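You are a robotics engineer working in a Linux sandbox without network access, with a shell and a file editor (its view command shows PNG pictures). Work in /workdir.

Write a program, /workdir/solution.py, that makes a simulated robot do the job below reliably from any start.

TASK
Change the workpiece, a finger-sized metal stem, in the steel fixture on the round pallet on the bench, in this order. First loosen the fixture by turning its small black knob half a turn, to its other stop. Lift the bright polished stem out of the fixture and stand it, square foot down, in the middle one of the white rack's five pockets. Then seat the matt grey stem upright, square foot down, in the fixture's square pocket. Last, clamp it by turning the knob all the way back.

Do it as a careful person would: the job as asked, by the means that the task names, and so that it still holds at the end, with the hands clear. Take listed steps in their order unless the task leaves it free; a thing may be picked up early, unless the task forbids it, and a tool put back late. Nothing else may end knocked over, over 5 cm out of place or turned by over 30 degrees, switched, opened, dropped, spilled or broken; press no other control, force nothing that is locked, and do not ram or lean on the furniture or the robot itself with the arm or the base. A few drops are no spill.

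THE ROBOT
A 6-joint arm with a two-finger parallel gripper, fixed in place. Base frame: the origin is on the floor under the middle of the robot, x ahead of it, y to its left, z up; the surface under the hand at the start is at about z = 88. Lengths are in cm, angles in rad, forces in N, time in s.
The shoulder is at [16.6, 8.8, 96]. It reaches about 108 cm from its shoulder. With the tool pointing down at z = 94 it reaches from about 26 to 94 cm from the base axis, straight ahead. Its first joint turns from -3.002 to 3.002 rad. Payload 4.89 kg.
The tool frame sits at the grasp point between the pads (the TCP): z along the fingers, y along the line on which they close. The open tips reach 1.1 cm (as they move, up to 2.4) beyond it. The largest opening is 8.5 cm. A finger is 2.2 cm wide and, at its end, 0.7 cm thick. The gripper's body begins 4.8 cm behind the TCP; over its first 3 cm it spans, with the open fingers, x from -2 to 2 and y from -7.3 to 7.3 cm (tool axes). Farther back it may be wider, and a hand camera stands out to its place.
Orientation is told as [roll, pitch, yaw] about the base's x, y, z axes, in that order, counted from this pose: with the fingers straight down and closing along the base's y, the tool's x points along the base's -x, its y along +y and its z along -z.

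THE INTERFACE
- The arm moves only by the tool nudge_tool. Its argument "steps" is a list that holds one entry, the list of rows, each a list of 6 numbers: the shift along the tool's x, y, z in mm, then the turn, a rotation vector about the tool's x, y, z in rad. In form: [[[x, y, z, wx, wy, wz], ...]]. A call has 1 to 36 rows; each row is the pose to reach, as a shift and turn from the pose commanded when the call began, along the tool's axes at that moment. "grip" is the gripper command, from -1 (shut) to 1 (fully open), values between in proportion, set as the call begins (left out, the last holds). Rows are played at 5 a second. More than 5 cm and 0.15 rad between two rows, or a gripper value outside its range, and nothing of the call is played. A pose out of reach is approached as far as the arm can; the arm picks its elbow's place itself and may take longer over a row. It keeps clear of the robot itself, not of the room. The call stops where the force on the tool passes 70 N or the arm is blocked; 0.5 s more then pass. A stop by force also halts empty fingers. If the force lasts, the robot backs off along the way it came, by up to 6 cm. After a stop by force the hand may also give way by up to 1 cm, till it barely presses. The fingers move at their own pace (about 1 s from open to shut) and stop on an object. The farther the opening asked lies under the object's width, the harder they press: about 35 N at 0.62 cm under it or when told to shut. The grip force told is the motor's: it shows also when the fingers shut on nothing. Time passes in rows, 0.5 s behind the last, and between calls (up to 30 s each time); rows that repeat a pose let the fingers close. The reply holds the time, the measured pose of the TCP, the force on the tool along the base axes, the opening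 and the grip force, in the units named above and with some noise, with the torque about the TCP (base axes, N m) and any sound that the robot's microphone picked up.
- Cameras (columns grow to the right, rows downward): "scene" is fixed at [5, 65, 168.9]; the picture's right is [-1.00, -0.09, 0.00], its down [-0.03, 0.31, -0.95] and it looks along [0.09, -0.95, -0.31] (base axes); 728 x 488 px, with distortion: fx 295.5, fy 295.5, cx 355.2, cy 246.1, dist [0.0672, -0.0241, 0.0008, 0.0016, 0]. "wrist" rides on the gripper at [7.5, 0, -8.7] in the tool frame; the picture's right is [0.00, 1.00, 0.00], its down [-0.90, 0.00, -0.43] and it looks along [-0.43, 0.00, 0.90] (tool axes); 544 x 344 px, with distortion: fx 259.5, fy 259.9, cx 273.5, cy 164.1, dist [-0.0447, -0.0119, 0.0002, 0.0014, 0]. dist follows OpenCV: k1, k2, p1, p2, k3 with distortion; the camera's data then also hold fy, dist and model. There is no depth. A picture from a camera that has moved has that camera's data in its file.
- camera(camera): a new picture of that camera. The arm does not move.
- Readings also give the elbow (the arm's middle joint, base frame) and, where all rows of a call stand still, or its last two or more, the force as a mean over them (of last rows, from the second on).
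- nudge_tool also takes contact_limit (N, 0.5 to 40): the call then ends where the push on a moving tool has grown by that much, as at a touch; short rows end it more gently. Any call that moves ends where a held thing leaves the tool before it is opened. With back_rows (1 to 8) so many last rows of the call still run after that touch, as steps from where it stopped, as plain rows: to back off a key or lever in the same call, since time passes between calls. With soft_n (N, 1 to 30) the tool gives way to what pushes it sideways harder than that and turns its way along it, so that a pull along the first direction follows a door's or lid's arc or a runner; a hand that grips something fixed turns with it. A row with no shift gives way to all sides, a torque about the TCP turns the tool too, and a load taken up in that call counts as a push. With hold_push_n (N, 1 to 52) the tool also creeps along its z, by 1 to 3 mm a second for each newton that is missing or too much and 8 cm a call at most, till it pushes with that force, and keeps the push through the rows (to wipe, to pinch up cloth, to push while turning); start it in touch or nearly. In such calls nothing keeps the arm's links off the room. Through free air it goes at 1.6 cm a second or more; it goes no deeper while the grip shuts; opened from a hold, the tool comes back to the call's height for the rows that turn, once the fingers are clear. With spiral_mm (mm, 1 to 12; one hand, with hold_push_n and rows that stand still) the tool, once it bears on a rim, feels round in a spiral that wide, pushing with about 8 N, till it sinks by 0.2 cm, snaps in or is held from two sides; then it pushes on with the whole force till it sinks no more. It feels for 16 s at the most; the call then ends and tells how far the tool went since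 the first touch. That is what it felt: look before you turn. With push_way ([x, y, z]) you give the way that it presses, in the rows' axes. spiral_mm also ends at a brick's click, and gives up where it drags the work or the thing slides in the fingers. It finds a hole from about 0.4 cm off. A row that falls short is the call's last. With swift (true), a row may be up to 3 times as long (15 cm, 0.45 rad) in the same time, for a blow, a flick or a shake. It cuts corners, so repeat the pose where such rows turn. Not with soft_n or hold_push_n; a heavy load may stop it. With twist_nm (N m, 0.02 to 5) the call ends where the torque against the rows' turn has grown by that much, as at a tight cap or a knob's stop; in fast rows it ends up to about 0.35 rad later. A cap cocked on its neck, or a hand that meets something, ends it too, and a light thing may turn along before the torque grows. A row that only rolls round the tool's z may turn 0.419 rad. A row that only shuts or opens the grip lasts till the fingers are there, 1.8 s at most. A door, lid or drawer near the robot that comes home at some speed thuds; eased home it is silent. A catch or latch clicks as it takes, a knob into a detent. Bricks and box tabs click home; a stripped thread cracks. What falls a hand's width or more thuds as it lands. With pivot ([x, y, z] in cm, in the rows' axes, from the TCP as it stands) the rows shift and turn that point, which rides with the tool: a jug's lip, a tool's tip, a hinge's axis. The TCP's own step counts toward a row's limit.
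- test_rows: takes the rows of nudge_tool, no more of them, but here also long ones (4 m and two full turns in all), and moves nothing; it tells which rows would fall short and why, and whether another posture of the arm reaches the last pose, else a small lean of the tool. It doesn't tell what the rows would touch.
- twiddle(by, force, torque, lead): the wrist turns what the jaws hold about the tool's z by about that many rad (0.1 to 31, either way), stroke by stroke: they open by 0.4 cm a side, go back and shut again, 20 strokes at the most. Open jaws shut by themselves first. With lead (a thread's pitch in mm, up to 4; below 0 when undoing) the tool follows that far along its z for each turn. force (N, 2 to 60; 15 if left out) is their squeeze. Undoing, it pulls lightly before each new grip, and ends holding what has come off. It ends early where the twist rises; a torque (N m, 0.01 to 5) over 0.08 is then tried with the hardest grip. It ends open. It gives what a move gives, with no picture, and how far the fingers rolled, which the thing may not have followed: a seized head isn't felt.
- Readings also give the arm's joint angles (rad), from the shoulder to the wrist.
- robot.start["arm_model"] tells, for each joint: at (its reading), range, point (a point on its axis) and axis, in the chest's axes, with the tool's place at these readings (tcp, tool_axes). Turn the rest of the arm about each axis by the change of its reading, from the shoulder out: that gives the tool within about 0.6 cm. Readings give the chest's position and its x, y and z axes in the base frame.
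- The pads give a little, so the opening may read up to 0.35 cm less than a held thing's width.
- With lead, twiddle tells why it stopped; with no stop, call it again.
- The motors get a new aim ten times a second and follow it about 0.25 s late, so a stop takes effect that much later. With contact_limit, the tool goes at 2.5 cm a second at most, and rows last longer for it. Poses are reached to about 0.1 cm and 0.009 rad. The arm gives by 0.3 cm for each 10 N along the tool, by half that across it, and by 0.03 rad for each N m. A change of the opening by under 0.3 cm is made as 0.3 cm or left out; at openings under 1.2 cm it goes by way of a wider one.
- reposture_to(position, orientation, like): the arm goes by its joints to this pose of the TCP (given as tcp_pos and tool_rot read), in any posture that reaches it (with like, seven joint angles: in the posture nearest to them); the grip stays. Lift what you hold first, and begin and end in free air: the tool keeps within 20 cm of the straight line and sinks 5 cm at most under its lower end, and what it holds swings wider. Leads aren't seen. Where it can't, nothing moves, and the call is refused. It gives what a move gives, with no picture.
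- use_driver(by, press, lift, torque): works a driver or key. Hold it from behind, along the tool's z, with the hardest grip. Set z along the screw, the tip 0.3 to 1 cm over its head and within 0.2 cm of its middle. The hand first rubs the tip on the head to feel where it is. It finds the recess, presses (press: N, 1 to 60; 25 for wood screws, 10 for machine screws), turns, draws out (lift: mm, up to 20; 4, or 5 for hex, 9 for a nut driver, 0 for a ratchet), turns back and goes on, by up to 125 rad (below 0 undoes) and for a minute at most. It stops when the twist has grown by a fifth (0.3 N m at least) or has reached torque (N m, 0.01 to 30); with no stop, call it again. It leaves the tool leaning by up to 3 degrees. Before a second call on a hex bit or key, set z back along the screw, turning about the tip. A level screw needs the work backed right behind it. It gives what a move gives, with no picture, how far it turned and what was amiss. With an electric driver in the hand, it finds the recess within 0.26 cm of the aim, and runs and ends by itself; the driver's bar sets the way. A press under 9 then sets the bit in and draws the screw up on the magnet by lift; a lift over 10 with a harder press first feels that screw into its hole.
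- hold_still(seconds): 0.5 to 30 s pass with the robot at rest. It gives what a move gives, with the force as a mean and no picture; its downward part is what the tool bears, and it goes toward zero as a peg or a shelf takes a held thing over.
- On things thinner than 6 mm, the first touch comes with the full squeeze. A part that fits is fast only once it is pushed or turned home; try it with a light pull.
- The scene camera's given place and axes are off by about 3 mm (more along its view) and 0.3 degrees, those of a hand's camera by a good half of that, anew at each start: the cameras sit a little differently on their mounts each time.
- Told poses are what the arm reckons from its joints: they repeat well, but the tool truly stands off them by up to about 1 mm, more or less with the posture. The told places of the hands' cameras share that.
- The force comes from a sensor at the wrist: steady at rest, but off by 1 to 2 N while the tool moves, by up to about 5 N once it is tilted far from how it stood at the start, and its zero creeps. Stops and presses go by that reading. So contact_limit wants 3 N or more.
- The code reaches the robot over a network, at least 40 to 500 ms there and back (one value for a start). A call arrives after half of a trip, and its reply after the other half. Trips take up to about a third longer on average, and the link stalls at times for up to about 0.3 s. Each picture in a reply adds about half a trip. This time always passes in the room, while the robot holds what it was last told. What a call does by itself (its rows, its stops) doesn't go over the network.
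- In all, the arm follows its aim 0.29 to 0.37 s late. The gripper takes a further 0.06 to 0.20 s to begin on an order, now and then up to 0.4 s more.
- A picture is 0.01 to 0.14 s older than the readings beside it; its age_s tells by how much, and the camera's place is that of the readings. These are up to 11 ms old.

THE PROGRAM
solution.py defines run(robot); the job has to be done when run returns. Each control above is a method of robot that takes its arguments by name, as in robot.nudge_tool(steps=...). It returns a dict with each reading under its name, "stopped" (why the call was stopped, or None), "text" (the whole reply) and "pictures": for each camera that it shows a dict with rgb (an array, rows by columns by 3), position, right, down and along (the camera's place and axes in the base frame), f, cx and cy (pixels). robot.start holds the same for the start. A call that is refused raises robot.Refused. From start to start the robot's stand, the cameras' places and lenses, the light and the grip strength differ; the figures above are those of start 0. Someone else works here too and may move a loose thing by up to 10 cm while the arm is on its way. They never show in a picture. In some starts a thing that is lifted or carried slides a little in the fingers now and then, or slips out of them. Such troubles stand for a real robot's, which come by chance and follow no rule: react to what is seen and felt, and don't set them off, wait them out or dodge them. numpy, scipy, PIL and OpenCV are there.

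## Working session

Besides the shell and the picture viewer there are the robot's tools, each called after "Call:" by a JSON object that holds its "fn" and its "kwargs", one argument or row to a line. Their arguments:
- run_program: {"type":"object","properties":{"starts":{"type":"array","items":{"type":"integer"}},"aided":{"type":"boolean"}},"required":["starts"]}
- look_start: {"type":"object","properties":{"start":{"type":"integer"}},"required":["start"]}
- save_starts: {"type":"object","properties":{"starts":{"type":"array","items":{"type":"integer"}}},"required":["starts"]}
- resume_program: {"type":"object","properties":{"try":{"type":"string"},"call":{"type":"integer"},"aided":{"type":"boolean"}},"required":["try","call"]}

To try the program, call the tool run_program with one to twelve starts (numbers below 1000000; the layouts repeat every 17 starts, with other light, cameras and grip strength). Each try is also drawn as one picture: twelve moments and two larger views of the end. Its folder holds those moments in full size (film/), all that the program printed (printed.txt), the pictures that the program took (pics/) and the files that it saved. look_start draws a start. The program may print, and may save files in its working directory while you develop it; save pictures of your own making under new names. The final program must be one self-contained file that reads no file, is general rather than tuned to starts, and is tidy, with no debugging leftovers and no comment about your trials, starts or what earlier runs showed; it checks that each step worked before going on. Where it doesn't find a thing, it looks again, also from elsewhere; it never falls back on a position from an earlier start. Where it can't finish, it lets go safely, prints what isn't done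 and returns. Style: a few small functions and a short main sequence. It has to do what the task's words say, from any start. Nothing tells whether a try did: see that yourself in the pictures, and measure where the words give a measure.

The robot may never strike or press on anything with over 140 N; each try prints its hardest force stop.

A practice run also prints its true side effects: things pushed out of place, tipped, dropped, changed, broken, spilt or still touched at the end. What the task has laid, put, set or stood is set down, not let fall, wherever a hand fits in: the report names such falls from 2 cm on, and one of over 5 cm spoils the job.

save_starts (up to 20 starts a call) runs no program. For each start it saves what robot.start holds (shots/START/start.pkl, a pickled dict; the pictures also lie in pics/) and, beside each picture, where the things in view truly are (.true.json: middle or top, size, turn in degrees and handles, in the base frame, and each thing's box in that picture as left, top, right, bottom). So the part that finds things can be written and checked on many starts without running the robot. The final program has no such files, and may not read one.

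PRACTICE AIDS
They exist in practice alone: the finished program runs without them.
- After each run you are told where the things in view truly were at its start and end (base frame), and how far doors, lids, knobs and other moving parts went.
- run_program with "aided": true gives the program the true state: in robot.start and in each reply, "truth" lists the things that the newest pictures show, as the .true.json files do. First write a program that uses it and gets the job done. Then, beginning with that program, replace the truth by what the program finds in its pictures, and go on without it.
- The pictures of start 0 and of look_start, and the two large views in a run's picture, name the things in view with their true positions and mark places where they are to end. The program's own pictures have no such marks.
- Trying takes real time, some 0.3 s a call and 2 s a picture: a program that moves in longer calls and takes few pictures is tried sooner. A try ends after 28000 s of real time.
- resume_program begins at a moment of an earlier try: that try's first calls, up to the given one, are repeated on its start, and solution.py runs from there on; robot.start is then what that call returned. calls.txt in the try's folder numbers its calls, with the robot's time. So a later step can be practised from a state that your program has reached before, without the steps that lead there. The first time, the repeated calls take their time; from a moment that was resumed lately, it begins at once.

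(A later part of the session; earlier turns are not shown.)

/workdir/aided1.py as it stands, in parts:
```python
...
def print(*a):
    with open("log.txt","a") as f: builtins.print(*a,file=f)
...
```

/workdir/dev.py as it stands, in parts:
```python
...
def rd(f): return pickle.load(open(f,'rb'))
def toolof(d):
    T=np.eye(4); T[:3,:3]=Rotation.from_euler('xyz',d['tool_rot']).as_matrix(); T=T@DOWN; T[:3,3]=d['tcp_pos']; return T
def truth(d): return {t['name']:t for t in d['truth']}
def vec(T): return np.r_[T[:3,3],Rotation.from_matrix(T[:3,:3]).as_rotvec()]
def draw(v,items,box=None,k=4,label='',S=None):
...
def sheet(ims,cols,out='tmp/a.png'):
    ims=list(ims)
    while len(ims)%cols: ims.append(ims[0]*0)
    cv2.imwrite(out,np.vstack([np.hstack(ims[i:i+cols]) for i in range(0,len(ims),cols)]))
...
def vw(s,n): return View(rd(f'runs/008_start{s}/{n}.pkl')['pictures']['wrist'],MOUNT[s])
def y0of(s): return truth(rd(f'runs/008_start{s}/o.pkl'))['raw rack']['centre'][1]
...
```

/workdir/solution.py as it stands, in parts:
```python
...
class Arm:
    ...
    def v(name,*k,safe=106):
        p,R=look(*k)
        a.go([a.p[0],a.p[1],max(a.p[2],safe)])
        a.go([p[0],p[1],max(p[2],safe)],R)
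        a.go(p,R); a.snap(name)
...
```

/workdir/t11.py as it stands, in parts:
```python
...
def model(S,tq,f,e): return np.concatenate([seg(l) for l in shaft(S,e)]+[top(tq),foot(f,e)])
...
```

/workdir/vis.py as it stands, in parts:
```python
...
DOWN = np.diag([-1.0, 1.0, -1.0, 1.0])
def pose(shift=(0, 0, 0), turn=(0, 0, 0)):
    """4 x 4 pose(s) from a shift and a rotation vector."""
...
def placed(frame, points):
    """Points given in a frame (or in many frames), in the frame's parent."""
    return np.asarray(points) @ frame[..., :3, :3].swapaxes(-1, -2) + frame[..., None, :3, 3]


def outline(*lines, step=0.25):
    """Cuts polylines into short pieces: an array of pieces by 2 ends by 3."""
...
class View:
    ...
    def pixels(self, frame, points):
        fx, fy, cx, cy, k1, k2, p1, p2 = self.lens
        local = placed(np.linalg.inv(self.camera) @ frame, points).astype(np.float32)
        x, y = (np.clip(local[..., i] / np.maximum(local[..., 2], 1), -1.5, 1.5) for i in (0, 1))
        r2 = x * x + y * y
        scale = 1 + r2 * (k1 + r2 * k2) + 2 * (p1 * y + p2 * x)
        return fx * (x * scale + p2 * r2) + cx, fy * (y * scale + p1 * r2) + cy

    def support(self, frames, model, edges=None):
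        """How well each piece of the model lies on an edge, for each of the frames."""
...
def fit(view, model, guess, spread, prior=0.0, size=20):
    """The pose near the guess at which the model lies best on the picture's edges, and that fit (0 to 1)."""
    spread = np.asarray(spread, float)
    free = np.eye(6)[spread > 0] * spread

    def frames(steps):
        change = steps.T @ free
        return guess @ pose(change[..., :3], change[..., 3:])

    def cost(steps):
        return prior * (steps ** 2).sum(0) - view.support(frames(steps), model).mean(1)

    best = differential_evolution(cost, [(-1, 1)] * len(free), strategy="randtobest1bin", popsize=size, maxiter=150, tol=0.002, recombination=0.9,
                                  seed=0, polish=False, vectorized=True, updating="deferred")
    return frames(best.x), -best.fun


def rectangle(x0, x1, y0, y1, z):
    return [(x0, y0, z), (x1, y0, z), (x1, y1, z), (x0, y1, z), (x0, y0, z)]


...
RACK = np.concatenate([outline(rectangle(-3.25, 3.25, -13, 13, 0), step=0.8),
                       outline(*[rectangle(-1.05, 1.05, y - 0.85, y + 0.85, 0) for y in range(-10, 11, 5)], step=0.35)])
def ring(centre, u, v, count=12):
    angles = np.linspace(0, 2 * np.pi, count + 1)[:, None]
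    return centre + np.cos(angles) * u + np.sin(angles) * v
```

View /workdir/tmp/a.png

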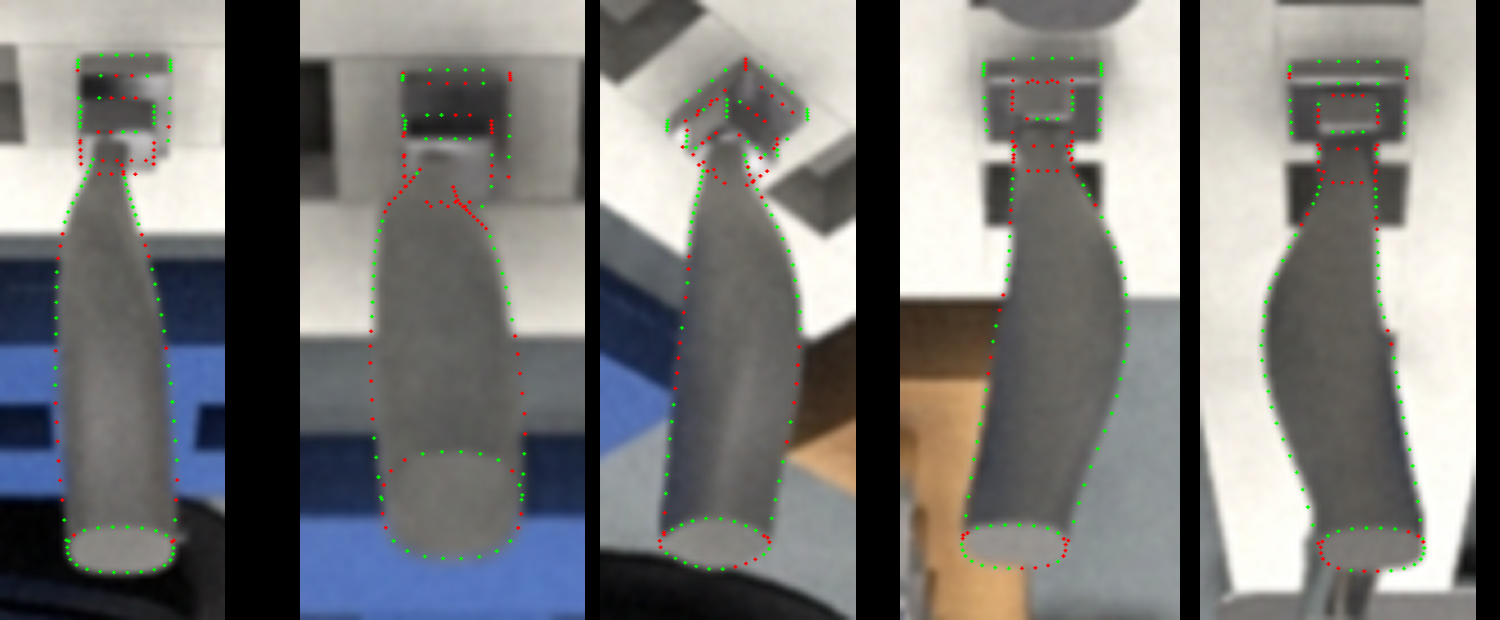

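```bash
cd /workdir; cat >> vis.py <<'E'


# The stem, from the middle of its foot's underside: two boxes, then the shaft's sections (x, y, z, half sizes).
FOOT = np.array([[(-0.89, -0.7, 0), (0.89, 0.7, 0.45)], [(-0.44, -0.67, 0.45), (0.44, 0.46, 1.2)]])
SHAFT = np.array([(0.03, -0.24, 1.3, 0.37, 0.21), (-0.03, -0.27, 1.9, 0.44, 0.32), (-0.19, -0.31, 2.7, 0.62, 0.5),
                  (-0.35, -0.26, 3.7, 0.79, 0.62), (-0.29, -0.17, 4.7, 0.89, 0.68), (-0.14, -0.11, 5.7, 0.83, 0.7),
                  (0.12, -0.04, 6.7, 0.71, 0.69), (0.3, 0, 7.72, 0.64, 0.65)])


def box_outline(corners, eye):
    """The edges of a box that can be seen from the eye."""
    facing = np.array([eye < corners[0], eye > corners[1]])
    lines = []
    for b, c in ((0, 1), (1, 2), (2, 0)):
        for i, j in np.ndindex(2, 2):
            if facing[i, b] or facing[j, c]:
                lines.append(corners.copy())
                lines[-1][:, [b, c]] = corners[i, b], corners[j, c]
    return outline(*lines, step=0.16)


def stem_outline(eye, sections=8):
    """The stem's foot, the sides of its lowest sections and its top face, as seen from the eye."""
    circle = ring(0, X, Y, 28)
    square = np.sign(circle) * np.abs(circle) ** 0.74
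    rings = SHAFT[:, None, :3] + square * np.pad(SHAFT[:, None, 3:], ((0, 0), (0, 0), (0, 1)))
    across = np.einsum("hkd,hd->hk", rings, np.cross(Z, SHAFT[:, :3] - eye))
    sides = [rings[np.arange(8), pick(across, 1)][1:sections] for pick in (np.argmin, np.argmax)]
    return np.concatenate([box_outline(box, eye) for box in FOOT] + [outline(*sides, step=0.16), outline(rings[-1], step=0.08)])
E
python - <<'E'
s=open('/workdir/vis.py').read()
s=s.replace("""    free = np.eye(6)[spread > 0] * spread
""","""    free = np.eye(6)[spread > 0] * spread
    middle = model.mean((0, 1))
""").replace("return guess @ pose(change[..., :3], change[..., 3:])","return guess @ pose(middle + change[..., :3], change[..., 3:]) @ pose(-middle)")
open('/workdir/vis.py','w').write(s)
E
cat > t12.py <<'E'
from dev import *
import sys,time
def nominal(side):
    Rt=pose(turn=side*0.065*X)@pose(turn=-0.26*Y)@DOWN
    Rt[:3,3]=np.array([0,0.54*side,0])+pose(turn=side*0.065*X)[:3,:3]@np.array([-0.1*side,0,6.3])
    return np.linalg.inv(Rt)@pose(turn=Z*(np.pi if side>0 else 0))
ims=[]
for tag,side,name in (('b',1,'bright stem'),('m',-1,'matt stem')):
  for s in range(12):
    out=[]
    for ns in (('4',),('5',),('4','5')):
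        V=[vw(s,tag+n) for n in ns]; v=V[-1]; v.edges=np.mean([a.edges for a in V],0)
        d=rd(f'runs/008_start{s}/{tag}{ns[-1]}.pkl'); T=toolof(d); g=T@nominal(side)@pose([0,0,-.7])
        M=stem_outline(placed(np.linalg.inv(g),[v.camera[:3,3]])[0],4)
        t=time.time(); F,q=fit(v,M,g,[1.2,.35,1.5,.07,.25,.25],0.005,size=60); t=time.time()-t
        tr=truth(d).get(name)
        if not tr: continue
        c=placed(F,[[-.15,-.1,3.86]])[0]; e=np.degrees(Rotation.from_matrix((F@pose(turn=Z*(np.pi if side>0 else 0)))[:3,:3]).as_rotvec())
        out.append(f"{(c-tr['centre']).round(2)} {e.round(0)} q{q:.2f}")
    print(tag,s,tr and (tr['yaw']-90*side,tr['tilt']),*out,round(t,1))
    ims.append(draw(v,[(F,M)],(245,112,305,290),4.4,f'{tag}{s}'))
sheet([ims[i] for i in (0,3,6,7,8,10,11,12,15,16,18,19,20,22)],7)
E
python t12.py
```

```text
b 0 (0.0, 0) [ 0.09 -0.   -0.01] [-0. -0.  1.] q0.41 [ 0.08  0.09 -0.  ] [-0.  0.  0.] q0.42 [ 0.12  0.08 -0.03] [-0.  0.  1.] q0.40 0.4
b 1 (0.0, 0) [ 0.13  0.07 -0.06] [-0. -0.  1.] q0.43 [ 0.06 -0.06 -0.06] [-0. -0. -1.] q0.44 [ 0.06 -0.05 -0.07] [-0.  0. -0.] q0.43 0.4
b 2 (0.0, 0) [ 0.21  0.03 -0.06] [-0.  0. -0.] q0.43 [-0.76 -0.01  0.35] [-0.  3.  3.] q0.39 [ 0.14 -0.02 -0.03] [ 0.  0. -1.] q0.42 0.4
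b 3 (8.0, 4) [ 0.19  0.01 -0.17] [-2.  4.  7.] q0.39 [0.04 0.08 0.01] [-0.  4.  1.] q0.30 [ 0.09  0.02 -0.04] [-2.  4.  7.] q0.35 0.4
b 4 (0.0, 0) [ 0.08  0.04 -0.04] [-0.  0.  1.] q0.42 [ 0.06  0.02 -0.04] [-0.  0. -1.] q0.45 [ 0.07  0.02 -0.04] [-0.  0.  0.] q0.42 0.4
b 5 (0.0, 0) [ 0.11 -0.02 -0.07] [-0.  0. -0.] q0.45 [ 0.19  0.02 -0.07] [-0.  1.  2.] q0.44 [ 0.17  0.01 -0.05] [-0.  0.  1.] q0.44 0.5
b 6 (7.0, 7) [-0.18  0.02  0.36] [-1.  4.  7.] q0.38 [ 1.32  0.21 -0.33] [ 1. 13.  5.] q0.33 [-0.02  0.07  0.34] [-1.  5.  7.] q0.33 0.4
b 7 (8.0, 5) [ 0.12  0.07 -0.08] [-2.  5.  7.] q0.43 [ 0.02  0.07 -0.  ] [-2.  5.  7.] q0.36 [ 0.06  0.07 -0.05] [-2.  5.  7.] q0.38 0.4
b 8 (3.0, 6) [ 0.04 -0.07 -0.02] [-1. -6.  4.] q0.41 [ 0.04 -0.03 -0.02] [-1. -6.  2.] q0.42 [ 0.04 -0.02 -0.02] [-1. -6.  3.] q0.40 0.4
b 9 (0.0, 0) [ 0.15  0.04 -0.11] [-0. -0.  3.] q0.45 [ 0.17 -0.03 -0.08] [ 0.  0. -2.] q0.41 [ 0.18 -0.02 -0.08] [-0.  0.  1.] q0.41 0.5
b 10 (5.0, 4) [ 0.16  0.13 -0.08] [-1.  4.  5.] q0.41 [ 0.01  0.1  -0.  ] [-1.  4. -2.] q0.34 [ 0.15  0.1  -0.09] [-1.  4.  5.] q0.37 0.5
b 11 (0.0, 0) [ 0.1   0.02 -0.12] [-1. -0.  1.] q0.40 [ 0.06  0.1  -0.06] [-0. -0.  1.] q0.47 [ 0.08  0.08 -0.07] [-1. -0.  0.] q0.42 0.4
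m 0 (4.0, 3) [ 0.37 -0.04 -0.36] [1. 5. 2.] q0.43 [ 0.08 -0.04 -0.01] [1. 3. 3.] q0.43 [ 0.1  -0.04 -0.03] [1. 3. 2.] q0.42 0.4
m 1 (0.0, 0) [ 0.2  -0.02 -0.21] [-0.  1. -1.] q0.40 [ 0.01  0.   -0.08] [1. 0. 2.] q0.37 [ 0.28 -0.01 -0.3 ] [-0.  2. -1.] q0.38 0.7
m 2 (0.0, 0) [-0.02 -0.02 -0.04] [ 0. -0. -1.] q0.46 [-0.04 -0.05 -0.07] [ 0. -0. -1.] q0.47 [-0.04 -0.05 -0.08] [ 0.  0. -1.] q0.46 0.6
m 3 (2.0, 2) [ 0.05 -0.09 -0.1 ] [0. 2. 1.] q0.46 [ 0.04 -0.12 -0.09] [-0.  2. -1.] q0.46 [ 0.02 -0.11 -0.08] [0. 2. 1.] q0.45 0.5
m 4 (0.0, 0) [ 0.   -0.07 -0.07] [ 0.  0. -1.] q0.46 [-0.01 -0.1   0.  ] [-0. -0.  0.] q0.46 [ 0.01 -0.1  -0.01] [-0.  0. -1.] q0.45 0.4
m 5 (0.0, 0) [ 0.08  0.05 -0.04] [ 0.  0. -1.] q0.49 [0.01 0.05 0.01] [0. 0. 1.] q0.48 [0.01 0.05 0.01] [ 0.  0. -0.] q0.47 0.4
m 6 (0.0, 0) [0.14 0.02 0.11] [-0. -0. -0.] q0.45 [0.11 0.02 0.12] [-0. -0. -0.] q0.49 [0.13 0.03 0.1 ] [-0. -0. -0.] q0.45 0.4
m 7 (3.0, 3) [ 0.13 -0.01 -0.05] [0. 4. 3.] q0.41 [ 0.07 -0.02 -0.06] [0. 4. 1.] q0.45 [ 0.08 -0.03 -0.08] [0. 4. 2.] q0.43 0.4
m 8 (0.0, 0) [ 0.08 -0.13 -0.07] [ 0.  0. -1.] q0.41 [ 0.06 -0.13 -0.12] [0. 0. 1.] q0.36 [ 0.05 -0.11 -0.12] [ 0.  0. -1.] q0.37 0.5
m 9 (1.0, 0) [ 0.05 -0.03 -0.03] [ 0.  0. -1.] q0.45 [ 0.06 -0.04 -0.04] [ 0.  0. -0.] q0.43 [ 0.05 -0.03 -0.03] [ 0. -0. -1.] q0.43 0.4
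m 10 (1.0, 0) [ 0.03  0.01 -0.09] [ 1.  0. -1.] q0.50 [ 0.06  0.01 -0.08] [ 1. -0. -2.] q0.50 [ 0.06  0.01 -0.09] [ 1.  0. -1.] q0.50 0.4
m 11 (0.0, 0) [ 0.03 -0.03 -0.06] [0. 0. 1.] q0.47 [ 0.04 -0.06 -0.07] [0. 0. 1.] q0.45 [ 0.03 -0.06 -0.07] [0. 0. 1.] q0.46 0.4
```

View /workdir/tmp/a.png

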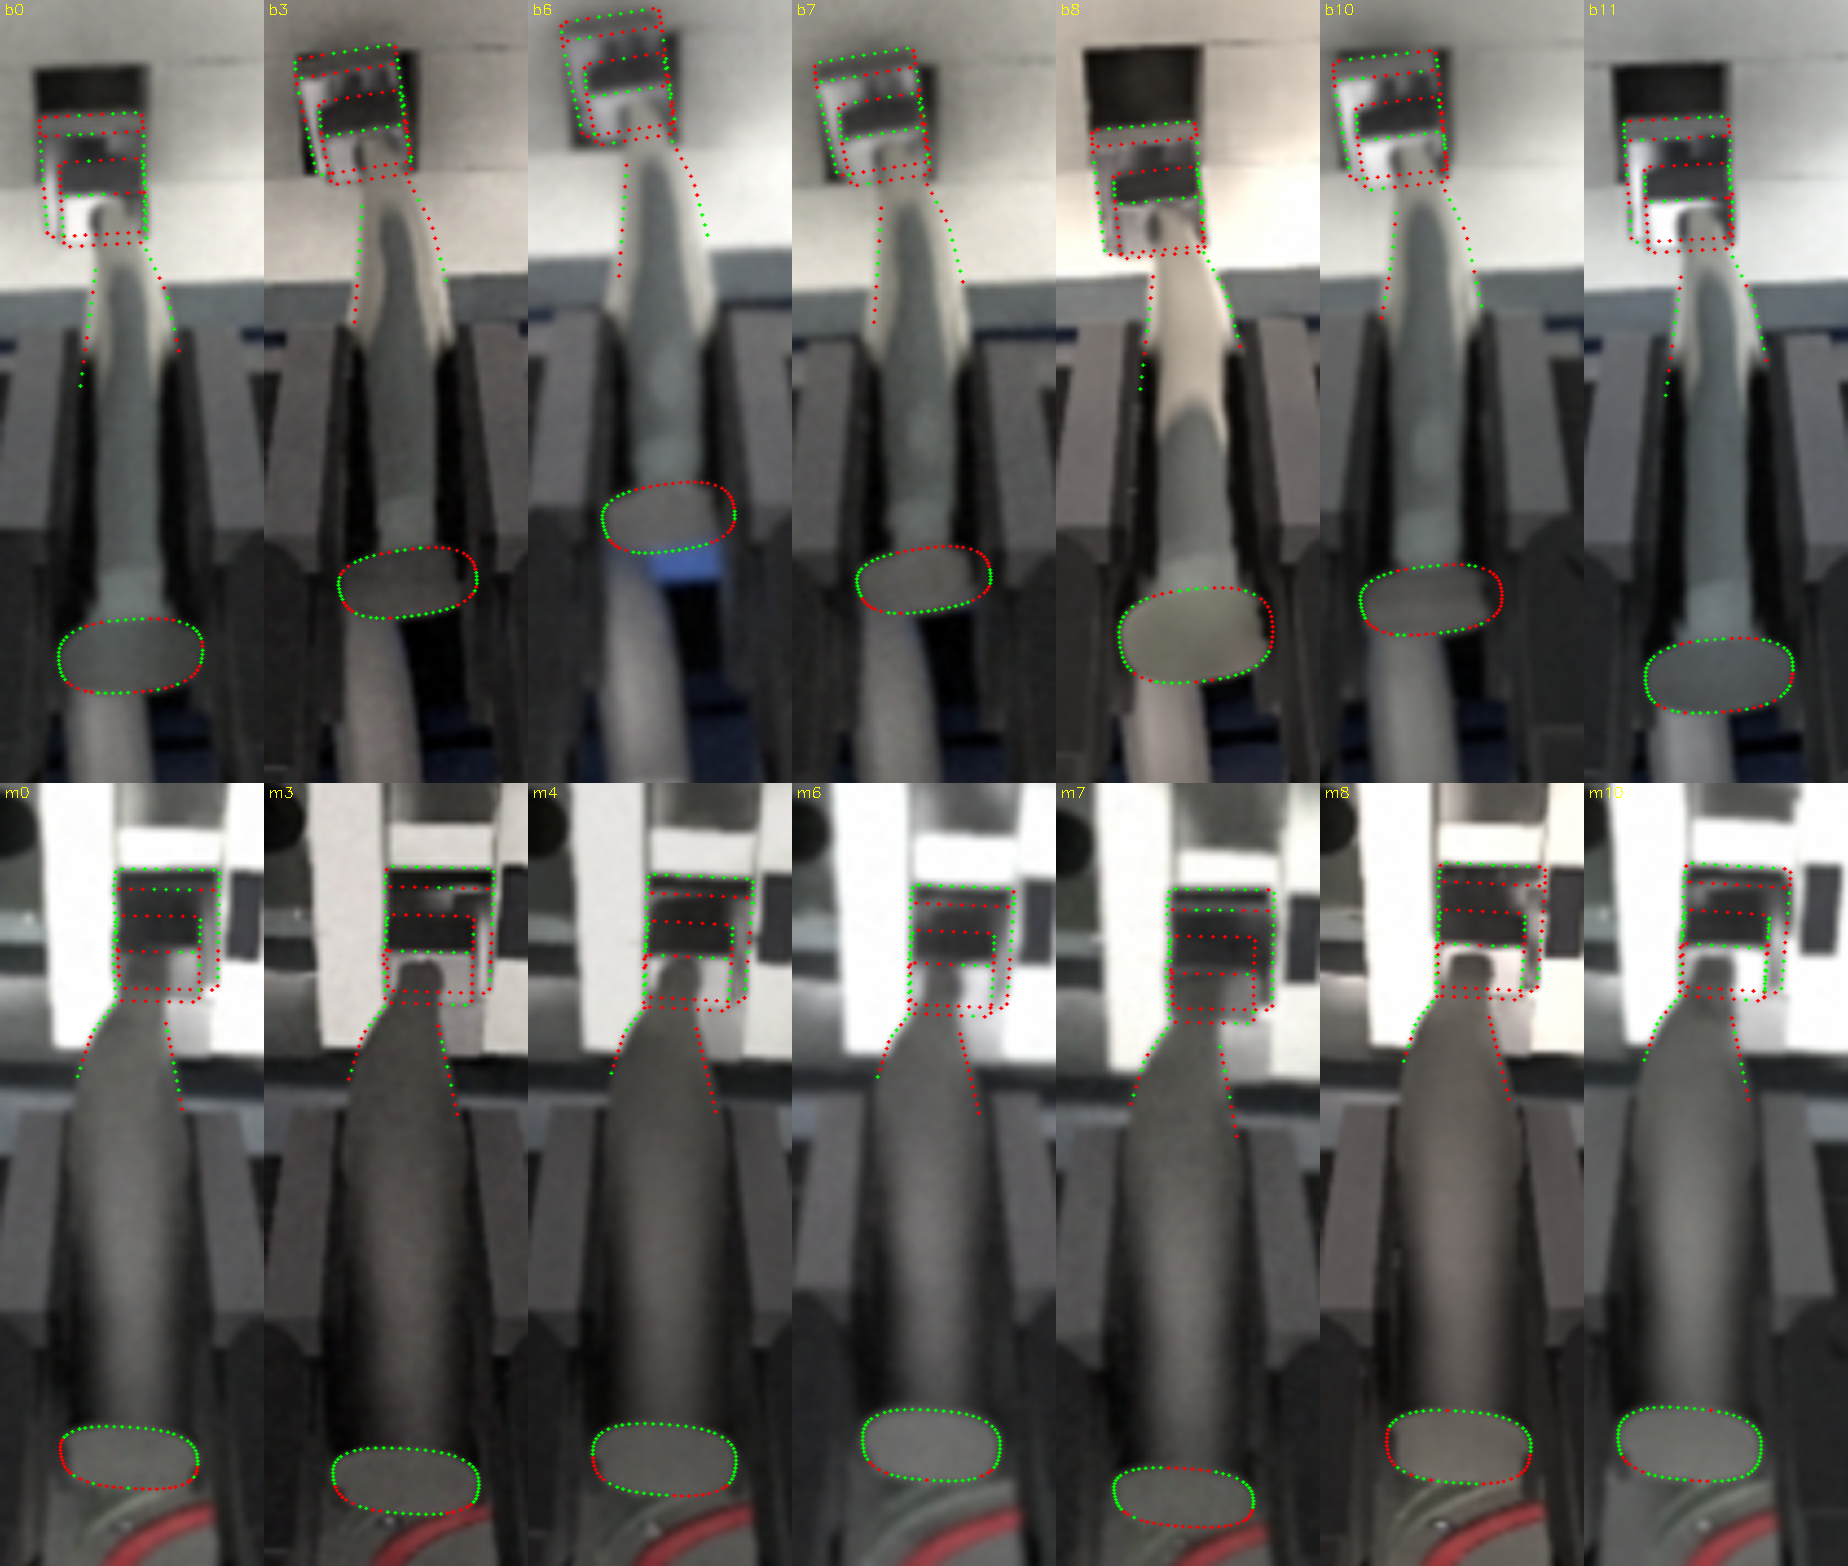

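```bash
cd /workdir
cat >> vis.py <<'E'


# The fixture, from the middle of its pocket's mouth; the knob is at its -x end.
KNOB = np.array([-8.62, 0, 0.38])
FIXTURE = np.concatenate([
    outline(*[ring((x, y, -3.67), 0.72 * X, 0.72 * Y) for x in (-10.45, 1.18) for y in (-3.22, 3.57)],
            *[ring((-4.5, y, 2.1), 0.25 * X, 0.25 * Y, 8) for y in (-1.02, 1.07)],
            ring(KNOB, 1.34 * Y, 1.34 * Z, 20), rectangle(-0.37, 1.29, 0.93, 1.47, 0),
            [(-2.5, -1.87, 0), (3.3, -1.87, 0), (3.3, 2.2, 0), (-2.5, 2.2, 0)],
            [(-2.5, -0.82, 0), (0.97, -0.82, 0), (0.97, 0.8, 0), (-2.5, 0.8, 0)], step=0.3),
    outline([(-3.65, -1.8, 1.98), (-3.65, 1.8, 1.98)], [(-7.02, -1.8, 1.9), (-7.02, 1.8, 1.9)],
            [(-9.2, -1.89, -1.13), (-7.3, -1.89, -1.13)], [(-9.2, 2.58, -2.64), (-3, 2.58, -2.64)],
            [(-9.74, -1.8, -0.88), (-9.74, 1.8, -0.88)], [(-12.06, -3.2, -3.7), (-12.06, 3.4, -3.7)],
            [(-11, -4.22, -3.7), (1, -4.22, -3.7)], [(-11, 4.58, -3.7), (1, 4.58, -3.7)], step=0.6)])


def colours(view, frame, points):
    return cv2.remap(view.rgb, *np.atleast_2d(*view.pixels(frame, points)), cv2.INTER_LINEAR)


def search(view, model, top, colour):
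    fx, fy, cx, cy = view.lens[:4]
    v, u = np.mgrid[:view.rgb.shape[0]:4, :view.rgb.shape[1]:4].reshape(2, -1)
    rays = np.c_[(u - cx) / fx, (v - cy) / fy, np.ones(len(u))] @ view.camera[:3, :3].T
    rays = rays[rays[:, 2] < -0.3]
    spots = view.camera[:3, 3] + rays * (top - view.camera[2, 3]) / rays[:, 2:]
    if colour:
        r, g, b = np.median(colours(view, pose(spots), [(-2, -2.5, 0), (-2, 2.5, 0), (0, -2.5, 0), (0, 2.5, 0), (2, 2.5, 0)]), 1).T
        spots = spots[b > 1.35 * r + 10 if colour == "blue" else (b < 1.2 * r) & (g > np.median(view.rgb))]
    if not len(spots):
        return None, 0
    blurred = cv2.GaussianBlur(view.edges, (0, 0), 3.5)
    turns = np.linspace(-0.5, 0.5, 21 if colour else 11)
    scores = np.array([view.support(pose(spots, turn * Z), model[::2], blurred).mean(1) for turn in turns])
    turn, spot = np.unravel_index(scores.argmax(), scores.shape)
    return fit(view, model, pose(spots[spot], turns[turn] * Z), (0.9, 0.9, 1, 0, 0, 0.1), size=30)


def mark_angle(view, fixture):
    y, z = np.mgrid[-1.1:1.11:0.04, -1.1:1.11:0.04].reshape(2, -1)
    face = np.c_[y, z][np.hypot(y, z) < 1.1]
    grey = colours(view, fixture @ pose(KNOB), np.c_[np.full(len(face), -0.47), face])[0].min(1)
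    weight = np.maximum(grey - (np.median(grey) + grey.max()) / 2, 0)
    along = np.linalg.eigh(np.cov(face.T, aweights=weight))[1][:, 1]
    along *= np.sign(weight @ face @ along)
    return np.arctan2(-along[0], -along[1])
E
cat > t13.py <<'E'
from dev import *
import time
for n in ('o','o2','f0','w0','b4','m4','m0'):
  for k,(M,top,col,x,dy) in dict(fix=(FIXTURE,102.2,None,89.04,1.6),white=(RACK,90.4,'white',58.5,0),blue=(RACK,90.4,'blue',68.5,0)).items():
    E=[];Q=[]; t=time.time()
    for s in range(0,12,2):
        T,q=search(vw(s,n),M,top,col); E.append(np.full(4,99.) if T is None else vec(np.linalg.inv(pose([x,y0of(s)+dy,top]))@T)[[0,1,2,5]]); Q.append(q)
    E=np.array(E); ok=np.abs(E).max(1)<1
    print(n,k,ok*1,np.round(Q,2),E[ok].mean(0) if ok.any() else '',E[ok].std(0) if ok.any() else '',round((time.time()-t)/6,1))
for s in range(12):
    o=[]
    for n in ('k0','k1','k2'):
        v=vw(s,n); W=pose([89.04,y0of(s)+1.6,102.2]); T,q=fit(v,FIXTURE,W,(.8,.8,.8,0,0,.05),size=30)
        o.append(f"{(placed(T,[KNOB])-placed(W,[KNOB]))[0].round(2)} q{q:.2f} {np.degrees(mark_angle(v,T)):.0f}/{truth(rd(f'runs/008_start{s}/{n}.pkl'))['fixture knob']['now']}")
    print(s,*o)
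E
python t13.py
```

```text
o fix [1 0 1 1 1 1] [0.4  0.21 0.42 0.38 0.4  0.37] [ 0.205  0.024 -0.114 -0.003] [0.084 0.087 0.179 0.002] 1.6
o white [1 1 1 1 1 1] [0.79 0.84 0.84 0.81 0.84 0.83] [ 0.015 -0.018  0.058  0.001] [0.068 0.079 0.076 0.001] 1.0
o blue [1 1 1 1 1 1] [0.69 0.68 0.69 0.64 0.72 0.71] [ 0.042 -0.009 -0.05   0.001] [0.081 0.09  0.082 0.001] 0.2
o2 fix [1 1 1 1 1 0] [0.45 0.44 0.44 0.39 0.45 0.22] [ 0.231  0.023 -0.123  0.   ] [0.146 0.059 0.062 0.002] 1.7
o2 white [1 1 1 1 1 1] [0.81 0.84 0.85 0.8  0.83 0.85] [ 0.002 -0.006  0.042  0.001] [0.077 0.087 0.064 0.002] 1.0
o2 blue [1 1 1 1 1 1] [0.69 0.69 0.72 0.66 0.72 0.68] [ 0.017  0.004 -0.042  0.001] [0.066 0.098 0.094 0.002] 0.2
f0 fix [1 1 1 1 1 1] [0.56 0.57 0.58 0.54 0.56 0.54] [ 0.032  0.024 -0.014 -0.   ] [0.052 0.081 0.039 0.002] 1.7
f0 white [0 0 0 0 0 0] [0.25 0.26 0.29 0.28 0.27 0.24]   1.1
f0 blue [0 0 0 0 0 0] [0.12 0.12 0.12 0.16 0.12 0.12]   0.2
w0 fix [0 0 0 0 0 0] [0.17 0.14 0.15 0.17 0.13 0.17]   2.0
w0 white [1 1 1 1 1 1] [0.87 0.87 0.89 0.85 0.87 0.89] [ 0.007 -0.005  0.026  0.001] [0.029 0.059 0.067 0.002] 1.2
w0 blue [1 1 1 1 1 1] [0.72 0.73 0.75 0.69 0.77 0.73] [-0.004 -0.008  0.011 -0.   ] [0.019 0.069 0.083 0.002] 0.4
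b4 fix [0 0 0 0 0 0] [0.18 0.17 0.17 0.2  0.15 0.2 ]   1.8
b4 white [1 1 1 1 0 1] [0.85 0.86 0.87 0.84 0.66 0.87] [ 0.01  -0.005  0.029  0.002] [0.04  0.055 0.059 0.002] 1.0
b4 blue [1 1 1 1 1 1] [0.69 0.7  0.74 0.64 0.74 0.7 ] [ 0.011 -0.022 -0.032  0.001] [0.041 0.074 0.071 0.002] 0.3
m4 fix [1 1 1 1 1 1] [0.43 0.43 0.45 0.42 0.39 0.43] [-0.011  0.004  0.047 -0.002] [0.029 0.061 0.066 0.001] 1.5
m4 white [0 0 0 0 0 0] [0.24 0.24 0.24 0.22 0.24 0.24]   1.0
m4 blue [0 0 0 0 0 0] [0.14 0.14 0.12 0.15 0.1  0.13]   0.1
m0 fix [0 0 0 0 0 0] [0.15 0.15 0.14 0.15 0.13 0.14]   1.8
m0 white [0 0 0 0 0 0] [0.33 0.15 0.26 0.18 0.25 0.16]   0.9
m0 blue [1 1 1 1 1 1] [0.79 0.78 0.79 0.74 0.81 0.79] [0.014 0.002 0.008 0.   ] [0.042 0.055 0.067 0.002] 0.5
0 [-0.04 -0.04  0.1 ] q0.40 0/-0.0 [ 0.   -0.04  0.07] q0.42 -180/180.0 [-0.05 -0.02  0.11] q0.39 0/0.0
1 [-0.   -0.01  0.01] q0.41 0/-0.0 [-0.02 -0.    0.03] q0.37 -180/180.0 [-0.03  0.    0.03] q0.39 0/0.0
2 [-0.03 -0.01  0.06] q0.40 -0/-0.0 [-0.02 -0.02  0.05] q0.40 -180/180.0 [-0.02 -0.02  0.06] q0.39 133/132.3
3 [-0.03 -0.01  0.01] q0.34 -0/-0.0 [-0.04 -0.01  0.02] q0.37 180/180.0 [-0.04 -0.01 -0.03] q0.32 0/0.0
4 [ 0.01  0.01 -0.03] q0.40 -0/-0.0 [-0.01  0.03 -0.01] q0.39 -180/180.0 [-0.04  0.03  0.03] q0.40 102/101.4
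5 [ 0.11  0.02 -0.05] q0.37 0/-0.0 [0.03 0.   0.  ] q0.39 -180/180.0 [ 0.04  0.   -0.02] q0.39 0/0.0
6 [0.13 0.09 0.13] q0.41 0/-0.0 [0.08 0.08 0.15] q0.40 -180/180.0 [0.05 0.07 0.18] q0.38 -0/-0.0
7 [-0.02  0.03  0.  ] q0.38 -0/-0.0 [-0.02  0.03  0.02] q0.37 -180/180.0 [0.   0.01 0.03] q0.36 -0/0.0
8 [-0.02 -0.06 -0.02] q0.38 0/-0.0 [-0.04 -0.06 -0.  ] q0.39 -180/180.0 [-0.01 -0.04 -0.04] q0.38 0/0.0
9 [-0.05 -0.01  0.06] q0.38 -0/-0.0 [-0.01 -0.02  0.06] q0.34 180/180.0 [-0.03 -0.01  0.05] q0.36 0/0.0
10 [ 0.1   0.1  -0.08] q0.41 0/-0.0 [ 0.09  0.08 -0.1 ] q0.39 179/180.0 [ 0.08  0.07 -0.09] q0.39 0/0.0
11 [ 0.01  0.01 -0.03] q0.39 0/-0.0 [ 0.02  0.03 -0.04] q0.39 180/180.0 [ 0.01  0.04 -0.06] q0.36 -0/0.0
```

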